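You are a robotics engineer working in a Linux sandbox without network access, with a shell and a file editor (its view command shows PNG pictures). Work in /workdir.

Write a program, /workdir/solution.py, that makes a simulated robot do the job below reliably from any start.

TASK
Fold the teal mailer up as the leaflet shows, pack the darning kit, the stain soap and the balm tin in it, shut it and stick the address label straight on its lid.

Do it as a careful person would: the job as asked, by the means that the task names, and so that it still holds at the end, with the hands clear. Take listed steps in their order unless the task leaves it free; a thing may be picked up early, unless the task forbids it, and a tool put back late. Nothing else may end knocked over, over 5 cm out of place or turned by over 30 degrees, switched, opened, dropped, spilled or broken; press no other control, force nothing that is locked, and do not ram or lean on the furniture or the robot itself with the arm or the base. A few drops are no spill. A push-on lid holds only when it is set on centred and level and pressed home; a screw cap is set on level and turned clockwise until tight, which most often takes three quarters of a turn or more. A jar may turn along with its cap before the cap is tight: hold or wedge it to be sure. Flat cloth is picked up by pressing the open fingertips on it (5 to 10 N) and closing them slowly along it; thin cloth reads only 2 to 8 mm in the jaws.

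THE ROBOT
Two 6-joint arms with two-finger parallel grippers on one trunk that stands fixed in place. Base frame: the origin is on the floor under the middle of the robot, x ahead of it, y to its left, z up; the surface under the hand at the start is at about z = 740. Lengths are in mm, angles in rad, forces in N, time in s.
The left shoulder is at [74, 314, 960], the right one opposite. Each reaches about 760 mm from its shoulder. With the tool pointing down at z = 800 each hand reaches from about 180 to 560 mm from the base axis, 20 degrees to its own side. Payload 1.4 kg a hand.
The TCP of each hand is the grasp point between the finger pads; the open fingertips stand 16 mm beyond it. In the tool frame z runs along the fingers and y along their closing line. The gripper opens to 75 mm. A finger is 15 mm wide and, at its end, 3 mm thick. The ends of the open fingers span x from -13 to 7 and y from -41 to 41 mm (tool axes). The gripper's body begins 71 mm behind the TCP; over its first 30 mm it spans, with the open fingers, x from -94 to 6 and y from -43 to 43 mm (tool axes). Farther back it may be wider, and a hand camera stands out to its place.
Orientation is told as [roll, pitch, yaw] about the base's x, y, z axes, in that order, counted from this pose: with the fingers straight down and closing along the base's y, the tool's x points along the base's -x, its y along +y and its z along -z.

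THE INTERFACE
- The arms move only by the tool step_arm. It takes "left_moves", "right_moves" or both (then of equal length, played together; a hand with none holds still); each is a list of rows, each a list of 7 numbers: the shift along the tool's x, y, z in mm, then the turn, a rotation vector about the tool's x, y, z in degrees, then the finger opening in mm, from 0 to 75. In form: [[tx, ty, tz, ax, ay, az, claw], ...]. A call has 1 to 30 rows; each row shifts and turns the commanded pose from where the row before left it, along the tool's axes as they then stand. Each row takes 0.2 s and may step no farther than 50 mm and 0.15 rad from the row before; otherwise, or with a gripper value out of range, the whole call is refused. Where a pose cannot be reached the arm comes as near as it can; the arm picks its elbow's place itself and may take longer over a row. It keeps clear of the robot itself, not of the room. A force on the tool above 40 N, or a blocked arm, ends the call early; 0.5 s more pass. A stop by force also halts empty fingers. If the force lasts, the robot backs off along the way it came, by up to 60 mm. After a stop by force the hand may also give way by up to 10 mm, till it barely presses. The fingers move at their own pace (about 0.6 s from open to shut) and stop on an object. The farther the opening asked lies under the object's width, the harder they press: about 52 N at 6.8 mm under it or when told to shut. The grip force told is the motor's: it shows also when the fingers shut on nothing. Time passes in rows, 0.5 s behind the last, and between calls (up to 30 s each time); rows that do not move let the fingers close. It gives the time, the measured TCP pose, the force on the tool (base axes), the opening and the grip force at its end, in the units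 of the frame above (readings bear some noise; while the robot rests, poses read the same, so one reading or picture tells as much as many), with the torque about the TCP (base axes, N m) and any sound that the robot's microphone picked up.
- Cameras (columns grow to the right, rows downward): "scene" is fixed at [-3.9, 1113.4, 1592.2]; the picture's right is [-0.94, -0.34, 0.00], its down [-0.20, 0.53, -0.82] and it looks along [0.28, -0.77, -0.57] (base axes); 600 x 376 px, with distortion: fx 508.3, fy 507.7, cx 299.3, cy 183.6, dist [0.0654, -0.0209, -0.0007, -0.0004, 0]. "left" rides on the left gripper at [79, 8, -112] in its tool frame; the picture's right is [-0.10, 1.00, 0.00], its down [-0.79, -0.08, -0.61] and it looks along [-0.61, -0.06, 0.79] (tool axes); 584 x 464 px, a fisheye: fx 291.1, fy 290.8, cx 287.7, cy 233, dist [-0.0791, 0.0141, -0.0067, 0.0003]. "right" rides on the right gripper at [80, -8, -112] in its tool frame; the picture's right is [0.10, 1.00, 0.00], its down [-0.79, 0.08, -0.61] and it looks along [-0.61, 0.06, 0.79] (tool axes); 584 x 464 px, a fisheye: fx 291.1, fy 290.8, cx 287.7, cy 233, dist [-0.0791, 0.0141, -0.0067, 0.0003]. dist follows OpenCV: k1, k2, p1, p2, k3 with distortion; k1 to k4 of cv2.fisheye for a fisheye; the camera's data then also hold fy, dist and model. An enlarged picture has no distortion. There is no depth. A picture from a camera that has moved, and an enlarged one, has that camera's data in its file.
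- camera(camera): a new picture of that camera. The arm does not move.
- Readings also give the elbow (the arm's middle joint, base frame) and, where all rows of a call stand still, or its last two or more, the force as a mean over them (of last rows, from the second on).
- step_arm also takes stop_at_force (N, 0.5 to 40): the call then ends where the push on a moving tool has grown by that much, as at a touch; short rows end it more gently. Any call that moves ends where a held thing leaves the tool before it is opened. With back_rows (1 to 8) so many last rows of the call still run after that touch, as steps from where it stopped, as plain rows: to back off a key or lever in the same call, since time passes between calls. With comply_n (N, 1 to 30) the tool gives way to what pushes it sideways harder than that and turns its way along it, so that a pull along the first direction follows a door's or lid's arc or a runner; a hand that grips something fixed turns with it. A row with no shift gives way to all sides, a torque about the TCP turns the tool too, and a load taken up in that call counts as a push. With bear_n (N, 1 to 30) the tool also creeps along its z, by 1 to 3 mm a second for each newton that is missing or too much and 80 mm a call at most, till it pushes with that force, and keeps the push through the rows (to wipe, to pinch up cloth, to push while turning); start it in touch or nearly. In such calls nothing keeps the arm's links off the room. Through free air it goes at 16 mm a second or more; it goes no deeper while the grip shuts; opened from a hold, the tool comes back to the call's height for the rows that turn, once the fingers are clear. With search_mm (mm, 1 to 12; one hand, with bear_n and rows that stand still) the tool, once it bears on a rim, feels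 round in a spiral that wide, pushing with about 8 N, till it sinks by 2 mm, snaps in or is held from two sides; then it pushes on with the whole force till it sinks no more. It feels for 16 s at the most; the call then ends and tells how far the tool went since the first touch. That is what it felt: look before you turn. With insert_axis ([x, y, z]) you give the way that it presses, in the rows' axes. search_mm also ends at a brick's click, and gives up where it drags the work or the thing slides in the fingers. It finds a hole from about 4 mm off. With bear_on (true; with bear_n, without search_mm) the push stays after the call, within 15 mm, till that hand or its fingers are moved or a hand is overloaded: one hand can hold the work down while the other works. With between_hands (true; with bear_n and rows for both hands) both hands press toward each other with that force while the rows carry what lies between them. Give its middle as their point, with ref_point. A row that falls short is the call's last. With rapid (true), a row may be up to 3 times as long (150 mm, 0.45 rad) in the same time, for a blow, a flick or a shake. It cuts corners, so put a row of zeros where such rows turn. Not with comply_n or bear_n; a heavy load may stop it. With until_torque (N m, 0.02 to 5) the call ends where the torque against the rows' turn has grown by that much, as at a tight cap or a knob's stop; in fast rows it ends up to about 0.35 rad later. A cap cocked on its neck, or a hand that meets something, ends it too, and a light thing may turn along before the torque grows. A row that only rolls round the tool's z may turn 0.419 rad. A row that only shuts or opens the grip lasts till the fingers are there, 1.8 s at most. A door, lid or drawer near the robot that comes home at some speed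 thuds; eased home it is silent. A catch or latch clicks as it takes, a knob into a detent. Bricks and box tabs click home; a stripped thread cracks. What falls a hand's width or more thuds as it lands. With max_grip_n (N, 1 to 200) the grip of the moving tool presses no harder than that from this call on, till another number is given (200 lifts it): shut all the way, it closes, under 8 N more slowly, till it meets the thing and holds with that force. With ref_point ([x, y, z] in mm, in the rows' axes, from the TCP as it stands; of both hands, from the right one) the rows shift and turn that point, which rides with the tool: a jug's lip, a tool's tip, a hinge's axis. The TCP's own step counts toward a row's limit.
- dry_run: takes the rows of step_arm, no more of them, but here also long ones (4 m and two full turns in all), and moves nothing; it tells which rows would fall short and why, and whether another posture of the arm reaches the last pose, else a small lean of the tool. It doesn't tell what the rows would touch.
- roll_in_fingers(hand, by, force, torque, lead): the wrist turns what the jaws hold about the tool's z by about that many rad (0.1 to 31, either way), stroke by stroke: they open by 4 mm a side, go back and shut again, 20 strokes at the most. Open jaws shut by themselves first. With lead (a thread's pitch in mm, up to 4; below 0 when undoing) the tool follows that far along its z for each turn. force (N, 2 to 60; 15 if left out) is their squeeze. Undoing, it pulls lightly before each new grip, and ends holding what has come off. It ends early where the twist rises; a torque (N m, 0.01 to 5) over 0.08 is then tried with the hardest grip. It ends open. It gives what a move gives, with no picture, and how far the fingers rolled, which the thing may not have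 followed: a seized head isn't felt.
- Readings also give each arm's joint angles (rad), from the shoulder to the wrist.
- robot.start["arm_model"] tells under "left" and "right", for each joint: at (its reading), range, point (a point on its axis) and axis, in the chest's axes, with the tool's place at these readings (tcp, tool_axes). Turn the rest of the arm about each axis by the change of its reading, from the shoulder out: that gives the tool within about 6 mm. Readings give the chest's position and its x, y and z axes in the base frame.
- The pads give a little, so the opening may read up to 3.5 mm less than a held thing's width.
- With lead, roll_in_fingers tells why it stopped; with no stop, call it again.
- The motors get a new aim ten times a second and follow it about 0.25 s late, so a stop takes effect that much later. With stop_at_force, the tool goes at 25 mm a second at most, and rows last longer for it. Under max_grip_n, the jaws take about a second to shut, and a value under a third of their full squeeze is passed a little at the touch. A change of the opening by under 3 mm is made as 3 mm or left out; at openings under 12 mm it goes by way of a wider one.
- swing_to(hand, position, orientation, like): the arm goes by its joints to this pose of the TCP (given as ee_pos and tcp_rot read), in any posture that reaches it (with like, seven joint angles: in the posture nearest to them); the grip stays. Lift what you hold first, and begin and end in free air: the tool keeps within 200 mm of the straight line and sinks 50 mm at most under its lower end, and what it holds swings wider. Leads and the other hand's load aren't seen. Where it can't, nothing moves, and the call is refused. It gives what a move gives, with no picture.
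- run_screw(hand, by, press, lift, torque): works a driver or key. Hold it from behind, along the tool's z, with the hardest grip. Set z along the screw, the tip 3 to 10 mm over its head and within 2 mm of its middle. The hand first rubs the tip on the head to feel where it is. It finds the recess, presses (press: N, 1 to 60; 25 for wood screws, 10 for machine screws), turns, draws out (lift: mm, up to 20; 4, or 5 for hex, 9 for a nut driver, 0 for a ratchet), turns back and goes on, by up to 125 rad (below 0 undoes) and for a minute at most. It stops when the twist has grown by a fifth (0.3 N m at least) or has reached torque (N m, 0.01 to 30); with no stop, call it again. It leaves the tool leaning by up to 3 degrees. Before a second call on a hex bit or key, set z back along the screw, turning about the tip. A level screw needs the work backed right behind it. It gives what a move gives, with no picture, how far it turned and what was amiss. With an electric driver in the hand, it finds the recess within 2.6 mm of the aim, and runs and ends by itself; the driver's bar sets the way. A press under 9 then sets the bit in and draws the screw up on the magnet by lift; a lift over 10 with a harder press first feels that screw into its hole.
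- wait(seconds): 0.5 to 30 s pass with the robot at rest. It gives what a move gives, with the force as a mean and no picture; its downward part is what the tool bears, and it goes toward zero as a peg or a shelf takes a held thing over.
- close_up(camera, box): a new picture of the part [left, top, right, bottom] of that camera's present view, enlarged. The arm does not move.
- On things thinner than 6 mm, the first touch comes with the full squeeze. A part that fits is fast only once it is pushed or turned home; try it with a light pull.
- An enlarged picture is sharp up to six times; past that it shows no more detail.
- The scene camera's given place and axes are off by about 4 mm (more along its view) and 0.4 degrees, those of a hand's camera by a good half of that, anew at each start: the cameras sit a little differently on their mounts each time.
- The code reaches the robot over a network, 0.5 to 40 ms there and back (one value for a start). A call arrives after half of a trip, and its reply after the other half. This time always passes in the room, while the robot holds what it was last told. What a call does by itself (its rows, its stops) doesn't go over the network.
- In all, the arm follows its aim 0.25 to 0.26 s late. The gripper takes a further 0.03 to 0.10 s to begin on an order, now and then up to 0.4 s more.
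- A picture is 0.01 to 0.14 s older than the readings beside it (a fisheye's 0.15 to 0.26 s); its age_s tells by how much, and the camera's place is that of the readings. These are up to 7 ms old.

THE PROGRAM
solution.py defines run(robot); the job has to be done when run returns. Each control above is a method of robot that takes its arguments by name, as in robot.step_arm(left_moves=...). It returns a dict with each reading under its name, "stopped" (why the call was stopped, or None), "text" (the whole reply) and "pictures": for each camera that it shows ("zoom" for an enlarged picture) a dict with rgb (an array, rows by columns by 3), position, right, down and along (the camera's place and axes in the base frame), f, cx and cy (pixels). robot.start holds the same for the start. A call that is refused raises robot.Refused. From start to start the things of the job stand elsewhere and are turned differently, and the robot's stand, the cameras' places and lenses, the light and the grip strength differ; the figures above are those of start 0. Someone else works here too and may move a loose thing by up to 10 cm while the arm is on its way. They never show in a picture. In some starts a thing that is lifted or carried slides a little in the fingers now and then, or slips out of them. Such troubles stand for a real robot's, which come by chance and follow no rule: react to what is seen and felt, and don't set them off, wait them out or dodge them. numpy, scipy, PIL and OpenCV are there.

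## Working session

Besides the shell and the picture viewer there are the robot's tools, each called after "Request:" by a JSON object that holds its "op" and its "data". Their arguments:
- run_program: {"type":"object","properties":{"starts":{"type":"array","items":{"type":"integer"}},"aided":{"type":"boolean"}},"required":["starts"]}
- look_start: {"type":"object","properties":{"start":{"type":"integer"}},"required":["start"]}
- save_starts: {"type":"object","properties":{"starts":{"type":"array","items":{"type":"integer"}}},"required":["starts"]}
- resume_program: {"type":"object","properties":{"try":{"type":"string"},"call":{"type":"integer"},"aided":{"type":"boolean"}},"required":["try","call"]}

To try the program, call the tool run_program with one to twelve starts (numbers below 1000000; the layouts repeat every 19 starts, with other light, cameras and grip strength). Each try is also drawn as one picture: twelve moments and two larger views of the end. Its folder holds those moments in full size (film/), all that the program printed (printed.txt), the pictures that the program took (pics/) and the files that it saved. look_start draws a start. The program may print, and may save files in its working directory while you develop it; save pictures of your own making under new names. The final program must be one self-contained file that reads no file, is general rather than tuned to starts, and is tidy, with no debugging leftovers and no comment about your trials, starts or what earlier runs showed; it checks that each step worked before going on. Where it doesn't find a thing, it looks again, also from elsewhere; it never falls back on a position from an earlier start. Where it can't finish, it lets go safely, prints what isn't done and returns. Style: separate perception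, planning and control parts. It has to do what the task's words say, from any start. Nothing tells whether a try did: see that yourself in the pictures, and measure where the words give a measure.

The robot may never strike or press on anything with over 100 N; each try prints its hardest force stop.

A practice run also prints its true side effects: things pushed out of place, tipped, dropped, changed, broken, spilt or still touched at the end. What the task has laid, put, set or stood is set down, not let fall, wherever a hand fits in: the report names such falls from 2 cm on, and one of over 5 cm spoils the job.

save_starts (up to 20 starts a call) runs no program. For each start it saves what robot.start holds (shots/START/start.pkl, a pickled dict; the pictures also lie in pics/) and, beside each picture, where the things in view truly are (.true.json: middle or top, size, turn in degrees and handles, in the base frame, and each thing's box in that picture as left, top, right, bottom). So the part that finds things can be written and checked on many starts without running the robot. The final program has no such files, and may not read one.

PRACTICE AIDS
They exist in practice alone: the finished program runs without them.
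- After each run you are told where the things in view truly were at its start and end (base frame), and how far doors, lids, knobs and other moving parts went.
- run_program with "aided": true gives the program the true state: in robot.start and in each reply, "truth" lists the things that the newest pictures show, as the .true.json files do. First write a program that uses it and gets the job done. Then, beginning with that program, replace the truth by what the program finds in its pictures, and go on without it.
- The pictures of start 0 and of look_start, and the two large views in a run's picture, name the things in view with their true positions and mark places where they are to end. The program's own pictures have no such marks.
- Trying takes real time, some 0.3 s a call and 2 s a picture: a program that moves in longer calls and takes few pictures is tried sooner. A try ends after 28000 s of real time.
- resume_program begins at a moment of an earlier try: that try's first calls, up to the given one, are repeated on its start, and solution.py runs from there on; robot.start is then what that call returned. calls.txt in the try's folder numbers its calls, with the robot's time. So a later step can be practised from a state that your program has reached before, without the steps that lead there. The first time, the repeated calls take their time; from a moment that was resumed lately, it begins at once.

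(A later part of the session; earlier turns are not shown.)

```bash
cd /workdir && cat solution.py && ls && ls exp src
```

```text
import sys; sys.path.insert(0,'/workdir/exp')
from sh import *
def run(robot):
    x=X(robot); h='right'
    if FAKE:
        x.goal=G=pose((423,5,740),rot(EZ,37)); x.move(left=tip(G,(80,250,150),tool_axes((0,-1,-.8),(-1,0,0))),right=fgrip(G,80,110,opening=0)); x.go('left',lidgrip(G,72,72))
    x.pic('scene',[200,150,400,330]); M=x.M(); x.fold(back=72,front=88)
    def w(F,f,r=50,w=24,d=0): return Way(M@frontpush(F,30,-55,5,r,w),w,M[:3,:3]@(vec(sind(F+d),0,cosd(F+d))*f+vec(0,0,-3)*(f>0)))
    x.go('right',[w(88,5,38,12),w(95,7,46,14),w(110,8),w(125,8,54),w(138,9,56)],speed=70,rest=2); x.say('front','right',M); x.fold()
    for F,f in ((141,13),(146,18),(151,23),(156,28)):
        x.go('right',w(F,f,56,d=15),speed=70,rest=3); x.say('front %d'%f,'right',M)
    look(x,(0,0,60)); x.take(x.robot.wait(seconds=12)); x.say('held','right',M)
    x.go('right',[w(140,8,56),w(125,4),w(100,2),w(80,0),w(72,0,110)],speed=100,rest=2); x.fold(); look(x,(0,0,60)); mark(x,'front done')
exp
fake.py
fit0.py
fit1.py
fit2.py
g1.py
g2.py
last.sh
lay.py
pics
rect.py
runs
shots
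solution.py
src
start0
t.out
t.py
t2.py
tile.py
v
exp:
__pycache__
cal.pkl
calib.pkl
calposes.pkl
clear.py
gen.py
mkcal.py
off.py
sc.py
sh.py
st.py
x0.py
x1.py

src:
__pycache__
arms.py
camera.py
geom.py
mailer.py
```

```bash
cd /workdir && cat src/geom.py src/camera.py src/arms.py src/mailer.py
```

```text
import numpy as np
from scipy.spatial.transform import Rotation

DOWN = np.diag([-1.0, 1.0, -1.0])
EX, EY, EZ = np.eye(3)


def vec(*a):
    return np.array(a, float)


def unit(v):
    return np.asarray(v, float) / np.linalg.norm(v)


def rot(axis, deg):
    return Rotation.from_rotvec(unit(axis) * np.radians(deg)).as_matrix()


def rotvec(R):
    return Rotation.from_matrix(R).as_rotvec()


def exp_rot(w):
    a = np.sqrt(w[0] ** 2 + w[1] ** 2 + w[2] ** 2)
    K = np.array([[0, -w[2], w[1]], [w[2], 0, -w[0]], [-w[1], w[0], 0]])
    if a < 1e-9:
        return np.eye(3) + K
    return np.eye(3) + np.sin(a) / a * K + (1 - np.cos(a)) / a ** 2 * K @ K


def pose(p=(0, 0, 0), R=None):
    T = np.eye(4)
    T[:3, 3] = p
    if R is not None:
        T[:3, :3] = R
    return T


def inv(T):
    return pose(-T[:3, :3].T @ T[:3, 3], T[:3, :3].T)


def apply(T, P):
    return np.asarray(P, float) @ T[:3, :3].T + T[:3, 3]


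def shifted(T, d):
    return pose(T[:3, 3] + d, T[:3, :3])


def hinge(point, axis, deg):
    R = rot(axis, deg)
    return pose(np.asarray(point, float) - R @ point, R)


def blend(A, B, s):
    w = rotvec(A[:3, :3].T @ B[:3, :3])
    return pose(A[:3, 3] + s * (B[:3, 3] - A[:3, 3]), A[:3, :3] @ exp_rot(s * w))


def gap(A, B):
    """Distance (mm) and angle (degrees) between two poses."""
    return (np.linalg.norm(A[:3, 3] - B[:3, 3]),
            np.degrees(np.linalg.norm(rotvec(A[:3, :3].T @ B[:3, :3]))))


def heading(T):
    return np.degrees(np.arctan2(T[1, 0], T[0, 0]))


def wrap(deg, period=360.0):
    return (deg + period / 2) % period - period / 2


def tool_axes(along, camera_side):
    """Tool orientation from the fingers' direction and the side on which the camera rides."""
    z = unit(along)
    x = unit(np.asarray(camera_side, float) - z * (z @ camera_side))
    return np.column_stack([x, np.cross(z, x), z])


def from_rpy(rpy):
    return Rotation.from_euler('xyz', rpy).as_matrix() @ DOWN


def to_rpy(R):
    return Rotation.from_matrix(R @ DOWN).as_euler('xyz')


class Chain:
    """Forward and inverse kinematics of one arm, from the model that the robot tells."""
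    USED = [0, 1, 3, 4, 5, 6]

    def __init__(self, model, chest):
        def pick(key):
            return np.array(model[key], float)[self.USED]
        self.at, self.range = pick('at'), pick('range')
        self.point = pick('point') + chest
        self.axis = pick('axis') / np.linalg.norm(pick('axis'), axis=1)[:, None]
        axes = Rotation.from_matrix(np.array(model['tool_axes']).T).as_matrix()
        self.home = pose(np.array(model['tcp']) + chest, axes)

    def solve(self, T):
        """Joint angles for pose T in closed form (limits not applied), or None where it is too far."""
        P, A = self.point, self.axis
        z0, z = self.home[:3, 2], T[:3, 2]
        wrist0 = P[5] + z0 * (z0 @ (P[4] - P[5]))
        wrist = apply(T @ inv(self.home), wrist0)
        out0 = np.cross(A[1], EZ)
        out0 *= np.sign(out0 @ (wrist0 - P[0]))
        out = unit((wrist - P[0]) * (1, 1, 0))

        def planar(v, ahead=out0):
            return complex(v @ ahead, v[2])
        upper, fore, hand = planar(P[2] - P[1]), planar(P[3] - P[2]), planar(wrist0 - P[3])
        pitch = np.angle(planar(z, out) / planar(z0))
        span = planar(wrist - P[0], out) - planar(P[1] - P[0]) - hand * np.exp(1j * pitch)
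        c = (abs(upper) ** 2 + abs(span) ** 2 - abs(fore) ** 2) / (2 * abs(upper) * abs(span))
        if abs(c) > 1:
            return None
        elbow = abs(upper) * np.exp(1j * (np.angle(span) + np.arccos(c)))
        turns = np.diff([0, np.angle(elbow / upper), np.angle((span - elbow) / fore), pitch])
        side = np.cross(out0, EZ)
        change = np.zeros(6)
        change[0] = np.arctan2(np.cross(out0, out)[2], out0 @ out) * A[0][2]
        change[1:4] = turns * np.sign(A[1:4] @ side)
        rest = exp_rot(-side * pitch) @ exp_rot(-A[0] * change[0]) @ T[:3, :3]
        change[4] = np.arctan2(np.cross(z0, rest[:, 2]) @ A[4], z0 @ rest[:, 2])
        x0, x = self.home[:3, 0], exp_rot(-A[4] * change[4]) @ rest[:, 0]
        change[5] = np.arctan2(np.cross(x0, x) @ A[5], x0 @ x)
        middle = self.range.mean(1)
        return middle + wrap(self.at + change - middle, 2 * np.pi)

    def frames(self, q):
        """Tool pose, and a point on and the direction of each joint's axis."""
        R, t = np.eye(3), np.zeros(3)
        points, axes = np.empty((6, 3)), np.empty((6, 3))
        for i in range(6):
            points[i], axes[i] = R @ self.point[i] + t, R @ self.axis[i]
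            R = R @ exp_rot(self.axis[i] * (q[i] - self.at[i]))
            t = points[i] - R @ self.point[i]
        return pose(t, R) @ self.home, points, axes

    def fk(self, q):
        return self.frames(q)[0]

    def jacobian(self, q):
        T, points, axes = self.frames(q)
        return T, np.vstack([np.cross(axes, T[:3, 3] - points).T, axes.T])

    def ik(self, T, q0, steps=40):
        """Joint angles (limits not applied) nearest to q0 for pose T, and the remaining error."""
        q = np.array(q0, float)
        weight = vec(1, 1, 1, 200, 200, 200)
        for _ in range(steps):
            now, J = self.jacobian(q)
            e = np.r_[T[:3, 3] - now[:3, 3], rotvec(T[:3, :3] @ now[:3, :3].T)] * weight
            if np.linalg.norm(e) < 0.05:
                break
            J = J * weight[:, None]
            dq = np.linalg.solve(J.T @ J + 30 * np.eye(6), J.T @ e)
            q += dq * min(1.0, 0.4 / np.abs(dq).max())
        return q, np.linalg.norm(e)

    def margin(self, q):
        return min((q - self.range[:, 0]).min(), (self.range[:, 1] - q).min())
import cv2
import numpy as np
from geom import *


class View:
    """One picture with its camera: pose (x right, y down, z along) and lens."""

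    def __init__(self, data):
        self.rgb = np.ascontiguousarray(data['rgb'])
        self.height, self.width = self.rgb.shape[:2]
        axes = np.column_stack([data['right'], data['down'], data['along']])
        self.pose = pose(data['position'], Rotation.from_matrix(axes).as_matrix())
        self.f = vec(data['f'], data.get('fy', data['f']))
        self.centre = vec(data['cx'], data['cy'])
        self.fisheye = data.get('model') == 'fisheye'
        self.dist = np.array(data.get('dist', np.zeros(5)), float)

    def pixels(self, P):
        """Pixels of points given in the camera's own axes."""
        x, y, z = P[..., 0], P[..., 1], P[..., 2]
        k = self.dist
        if self.fisheye:
            r = np.hypot(x, y) + 1e-9
            t = np.minimum(np.arctan2(r, z), 1.5)
            s = t * (1 + t * t * (k[0] + t * t * (k[1] + t * t * (k[2] + t * t * k[3])))) / r
            a, b = x * s, y * s
        else:
            z = np.maximum(z, 1.0)
            a, b = x / z, y / z
            r2 = np.minimum(a * a + b * b, 1.5)
            s = 1 + r2 * (k[0] + r2 * (k[1] + r2 * k[4]))
            a, b = (a * s + 2 * k[2] * a * b + k[3] * (r2 + 2 * a * a),
                    b * s + k[2] * (r2 + 2 * b * b) + 2 * k[3] * a * b)
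        return np.stack([a, b], -1) * self.f + self.centre

    def project(self, P, camera=None):
        return self.pixels(apply(inv(self.pose if camera is None else camera), P))

    def rays(self, uv):
        """Unit directions of pixels, in the camera's own axes."""
        ab = (np.asarray(uv, float) - self.centre) / self.f
        k = self.dist
        if self.fisheye:
            r = np.linalg.norm(ab, axis=-1) + 1e-9
            t = r.copy()
            for _ in range(12):
                t = np.minimum(r / (1 + t * t * (k[0] + t * t * (k[1] + t * t * (k[2] + t * t * k[3])))), 1.5)
            return np.concatenate([ab * (np.sin(t) / r)[..., None], np.cos(t)[..., None]], -1)
        d = np.concatenate([ab, np.ones(ab.shape[:-1] + (1,))], -1)
        for _ in range(6):
            d[..., :2] += (np.asarray(uv, float) - self.pixels(d * 100)) / self.f
        return d / np.linalg.norm(d, axis=-1, keepdims=True)

    def on_plane(self, uv, z):
        d = self.rays(uv) @ self.pose[:3, :3].T
        return self.pose[:3, 3] + d * ((z - self.pose[2, 3]) / np.minimum(d[..., 2:], -1e-3))

    def inside(self, uv, border=2):
        ok = ((uv[..., 0] >= border) & (uv[..., 0] < self.width - 1 - border)
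              & (uv[..., 1] >= border) & (uv[..., 1] < self.height - 1 - border))
        if self.fisheye:
            ok &= np.linalg.norm((uv - self.centre) / self.f, axis=-1) < 0.94
        return ok


def sample(image, uv):
    """Bilinear samples of an image at an array of pixels."""
    flat = uv.reshape(-1, 2).astype(np.float32)
    count = len(flat)
    grid = np.zeros((-(-max(count, 1) // 1024) * 1024, 2), np.float32)
    grid[:count] = flat
    out = cv2.remap(image, grid.reshape(-1, 1024, 2), None, cv2.INTER_LINEAR, borderMode=cv2.BORDER_REPLICATE)
    return out.reshape((-1,) + image.shape[2:])[:count].reshape(uv.shape[:-1] + image.shape[2:])
import numpy as np
from geom import *

HANDS = ('left', 'right')
TIP = 16.0


class Trouble(Exception):
    """A step did not work out."""


class Arm:
    """One arm: its readings, its commanded pose, and the calibration between read and true poses.

    The calibration holds six joint offsets (degrees), the shift and turn of the arm's foot and
    the shift and turn of the camera on its mount (mm, degrees).
    """
    SAG = np.radians([0, 0.08, 0.12, 0.3, 0, 0])
    STIFFNESS = vec(80, 80, 80, 10, 10, 10)

    def __init__(self, name, start):
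        self.name = name
        self.chain = Chain(start['arm_model'][name], np.array(start['chest position']))
        self.calibration = np.zeros(18)
        self.update(start)
        self.command, self.command_q = self.read, self.q
        self.opening = self.width
        self.push = np.zeros(3)
        self.aim = self.pose

    def update(self, reply):
        n = self.name
        self.read = pose(reply[n + '_ee_pos'], from_rpy(reply[n + '_tcp_rot']))
        self.q = self.chain.ik(self.read, np.array(reply[n + '_joint angles'])[Chain.USED], 4)[0]
        self.width = reply[n + '_gripper_width']
        self.force = np.array(reply.get(n + '_mean force', reply[n + '_wrist_force']), float)

    def sag(self, q):
        T, P, A = self.chain.frames(q)
        weights = [(12, (P[1] + P[2]) / 2), (10, (P[2] + P[3]) / 2), (4.5, (P[3] + P[4]) / 2),
                   (4, P[5]), (7, apply(T, (-40, 0, -100)))]
        torque = np.zeros(6)
        for j in (1, 2, 3):
            for w, c in weights[j - 1:]:
                torque[j] += w * (A[j][1] * (c - P[j])[0] - A[j][0] * (c - P[j])[1]) / 1000
        return self.SAG * torque

    def foot(self, c):
        p = self.chain.point[0]
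        R = exp_rot(np.radians(c[9:12]))
        return pose(p - R @ p + c[6:9], R)

    def true_at(self, q, calibration=None, sag=None):
        c = self.calibration if calibration is None else calibration
        return self.foot(c) @ self.chain.fk(q + np.radians(c[:6]) + (self.sag(q) if sag is None else sag))

    def joints_for(self, T, seed):
        """Motor angles that put the tool truly at T, and what is left of the error."""
        c = self.calibration
        offset = np.radians(c[:6])
        q, error = self.chain.ik(inv(self.foot(c)) @ T, seed + offset)
        return q - offset - self.sag(q), error

    @property
    def pose(self):
        return self.true_at(self.q)

    def lead(self, q, push):
        """How far the motors' aim has to lead for the fingertips to exert a force."""
        T, J = self.chain.jacobian(q)
        return J.T @ np.r_[push, np.cross(TIP * T[:3, 2], push)] / 1000 / self.STIFFNESS

    def set_command(self, T):
        self.command, self.command_q = T, self.chain.ik(T, self.q)[0]
        self.push, self.aim = np.zeros(3), self.true_at(self.command_q)


class Way:
    """A waypoint: the tool's true pose, and optionally the opening and the force it exerts."""

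    def __init__(self, T=None, opening=None, push=None):
        self.T, self.opening, self.push = T, opening, push

    def after(self, last):
        return Way(last.T if self.T is None else self.T, last.opening if self.opening is None else self.opening,
                   last.push if self.push is None else np.array(self.push, float))


class Mover:
    """Moves the hands along true poses in the base frame."""

    def __init__(self, robot, start):
        self.robot = robot
        self.arms = {h: Arm(h, start) for h in HANDS}
        self.reply = start

    def __getitem__(self, hand):
        return self.arms[hand]

    def take(self, reply):
        self.reply = reply
        for arm in self.arms.values():
            arm.update(reply)

    def steps(self, paths, speed, turn):
        """Rows of (motor angles, waypoint) through the waypoints, of which each hand has equally many."""
        rows = {h: [] for h in paths}
        at = {h: Way(self[h].aim, self[h].opening, self[h].push) for h in paths}
        q = {h: self[h].command_q for h in paths}
        for k in range(len(next(iter(paths.values())))):
            to = {h: (p[k] if isinstance(p[k], Way) else Way(p[k])).after(at[h]) for h, p in paths.items()}
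            seconds = max(max(gap(at[h].T, to[h].T) / vec(speed, turn)) for h in paths)
            seconds = max([seconds] + [np.linalg.norm(to[h].push - at[h].push) / 20 for h in paths]
                          + [abs(to[h].opening - at[h].opening) / 70 for h in paths])
            n = max(1, int(np.ceil(seconds * 5 - 0.01)))
            for h in paths:
                a, b = at[h], to[h]
                for s in np.arange(1, n + 1) / n:
                    way = Way(blend(a.T, b.T, s), a.opening + s * (b.opening - a.opening), a.push + s * (b.push - a.push))
                    q[h], error = self[h].joints_for(way.T, q[h])
                    if error > 1 or self[h].chain.margin(q[h]) < 0:
                        raise Trouble(f'the {h} hand cannot reach {np.round(way.T[:3, 3])} {np.round(q[h], 2)}')
                    rows[h].append((q[h] + self[h].lead(q[h], way.push), way))
            at = to
        return rows

    def refined(self, rows):
        """The rows, with those split that step farther than the robot allows."""
        out = {h: [] for h in rows}
        last = {h: self[h].command_q for h in rows}
        for row in zip(*rows.values()):
            row = dict(zip(rows, row))
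            n = 1 + int(max(max(gap(self[h].chain.fk(last[h]), self[h].chain.fk(q)) / vec(46, 8.2))
                            for h, (q, _) in row.items()))
            for h, (q, way) in row.items():
                out[h] += [(last[h] + (q - last[h]) * (i + 1) / n, way) for i in range(n)]
                last[h] = q
        return out

    def play(self, rows, rest=0, **options):
        """Sends the rows; tells whether all of them ran."""
        rows = {h: r + r[-1:] * rest for h, r in self.refined(rows).items()}
        for k in range(0, len(next(iter(rows.values()))), 30):
            part = {h: r[k:k + 30] for h, r in rows.items()}
            poses = {h: [self[h].command] + [self[h].chain.fk(q) for q, _ in r] for h, r in part.items()}
            moves = {}
            for h, P in poses.items():
                steps = [inv(A) @ B for A, B in zip(P, P[1:])]
                moves[h + '_moves'] = [[*np.round(D[:3, 3], 4).tolist(),
                                        *np.round(np.degrees(rotvec(D[:3, :3])), 4).tolist(),
                                        round(float(way.opening), 1)] for D, (_, way) in zip(steps, part[h])]
            self.take(self.robot.step_arm(**moves, **options))
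            if self.reply['stopped'] or 'out of reach' in self.reply['text']:
                print('   STOP', self.reply['stopped'], [l for l in self.reply['text'].split('\n') if 'out of reach' in l])
                for h, P in poses.items():
                    self[h].set_command(nearest_on_path(P, self[h].read))
                return False
            for h, r in part.items():
                arm, (q, way) = self[h], r[-1]
                arm.command, arm.command_q = poses[h][-1], q
                arm.aim, arm.opening, arm.push = way.T, way.opening, way.push
        return True

    def move(self, speed=150, turn=36, rest=0, left=None, right=None, **options):
        """Straight lines through true poses, at speed (mm/s) and turn (degrees/s) at the most."""
        paths = {h: p if isinstance(p, list) else [p] for h, p in (('left', left), ('right', right)) if p is not None}
        return self.play(self.steps(paths, speed, turn), rest, **options)

    def go(self, hand, path, **options):
        return self.move(**{hand: path}, **options)

    def swing(self, rest=0, **targets):
        """Joint-space move to motor angles."""
        n = 1
        for h, q in targets.items():
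            q0 = self[h].command_q
            P = [self[h].chain.fk(q0 + (q - q0) * s) for s in np.linspace(0, 1, 11)]
            d, a = np.array([gap(A, B) for A, B in zip(P, P[1:])]).max(0) * 10
            n = max(n, int(max(d / 42, a / 7.8)) + 1)
        rows = {h: [self[h].command_q + (q - self[h].command_q) * (i + 1) / n for i in range(n)]
                for h, q in targets.items()}
        return self.play({h: [(q, Way(self[h].true_at(q), self[h].opening, np.zeros(3))) for q in qs]
                          for h, qs in rows.items()}, rest)


def nearest_on_path(poses, T):
    best = None
    for A, B in zip(poses, poses[1:]):
        for s in np.linspace(0, 1, 9):
            P = blend(A, B, s)
            d, a = gap(P, T)
            if best is None or d * d + a * a < best[0]:
                best = d * d + a * a, P
    return best[1]
import numpy as np
from geom import *

TABLE = 740.0
CARD = 3.0
SIDE = {'left': 1, 'right': -1}


def both_halves(half):
    return half + [(x, -y) for x, y in half[::-1]]


def cut_pattern():
    """The blank's panels: name -> (parent, point on the crease, its axis, outline), in the flat blank's frame."""
    ear = [(65.5, 100), (66, 155), (70, 159), (113, 159), (127, 133), (129, 100)]
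    panels = {
        'base': (None, (0, 0), EY, both_halves([(-64, 103), (64, 103)])),
        'front': ('base', (-64, 0), EY, both_halves([(-121, 0), (-124, 7), (-131, 10), (-131, 100), (-64, 100)])),
        'back': ('base', (64, 0), -EY, both_halves([(64, 100), (132.5, 100)])),
        'lid': ('back', (132.5, 0), -EY, both_halves([(132.5, 92), (255, 92)])),
        'tuck': ('lid', (255, 0), -EY, both_halves([(255, 87), (296, 87), (310, 81), (316, 67)])),
    }
    for side, s in SIDE.items():
        for name, parent, y, outline in (
                ('front ear', 'front', 100, [(-x, y) for x, y in ear]),
                ('back ear', 'back', 100, ear),
                ('wing', 'lid', 92, [(134, 92), (138, 107), (150, 123), (170, 139.5), (186, 149.5), (227, 150), (248, 92)]),
                ('outer', 'base', 103, [(-64, 103), (-64, 171), (64, 171), (64, 103)]),
                ('top', side + ' outer', 171, [(-62, 171), (-62, 178), (62, 178), (62, 171)]),
                ('inner', side + ' top', 178, [(-60, 178), (-58, 242.6), (58, 242.6), (60, 178)])):
            panels[f'{side} {name}'] = (parent, (0, s * y), s * EX, [(x, s * y) for x, y in outline])
    return {name: (parent, vec(*point, CARD / 2), axis, np.array([(*p, CARD / 2) for p in outline], float))
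            for name, (parent, point, axis, outline) in panels.items()}


PANELS = cut_pattern()


def panel_pose(name, folds):
    """Where the folds (degrees, by panel) take a panel of the flat blank."""
    parent, point, axis, _ = PANELS[name]
    if parent is None:
        return np.eye(4)
    return panel_pose(parent, folds) @ hinge(point, axis, folds.get(name, 0.0))
```

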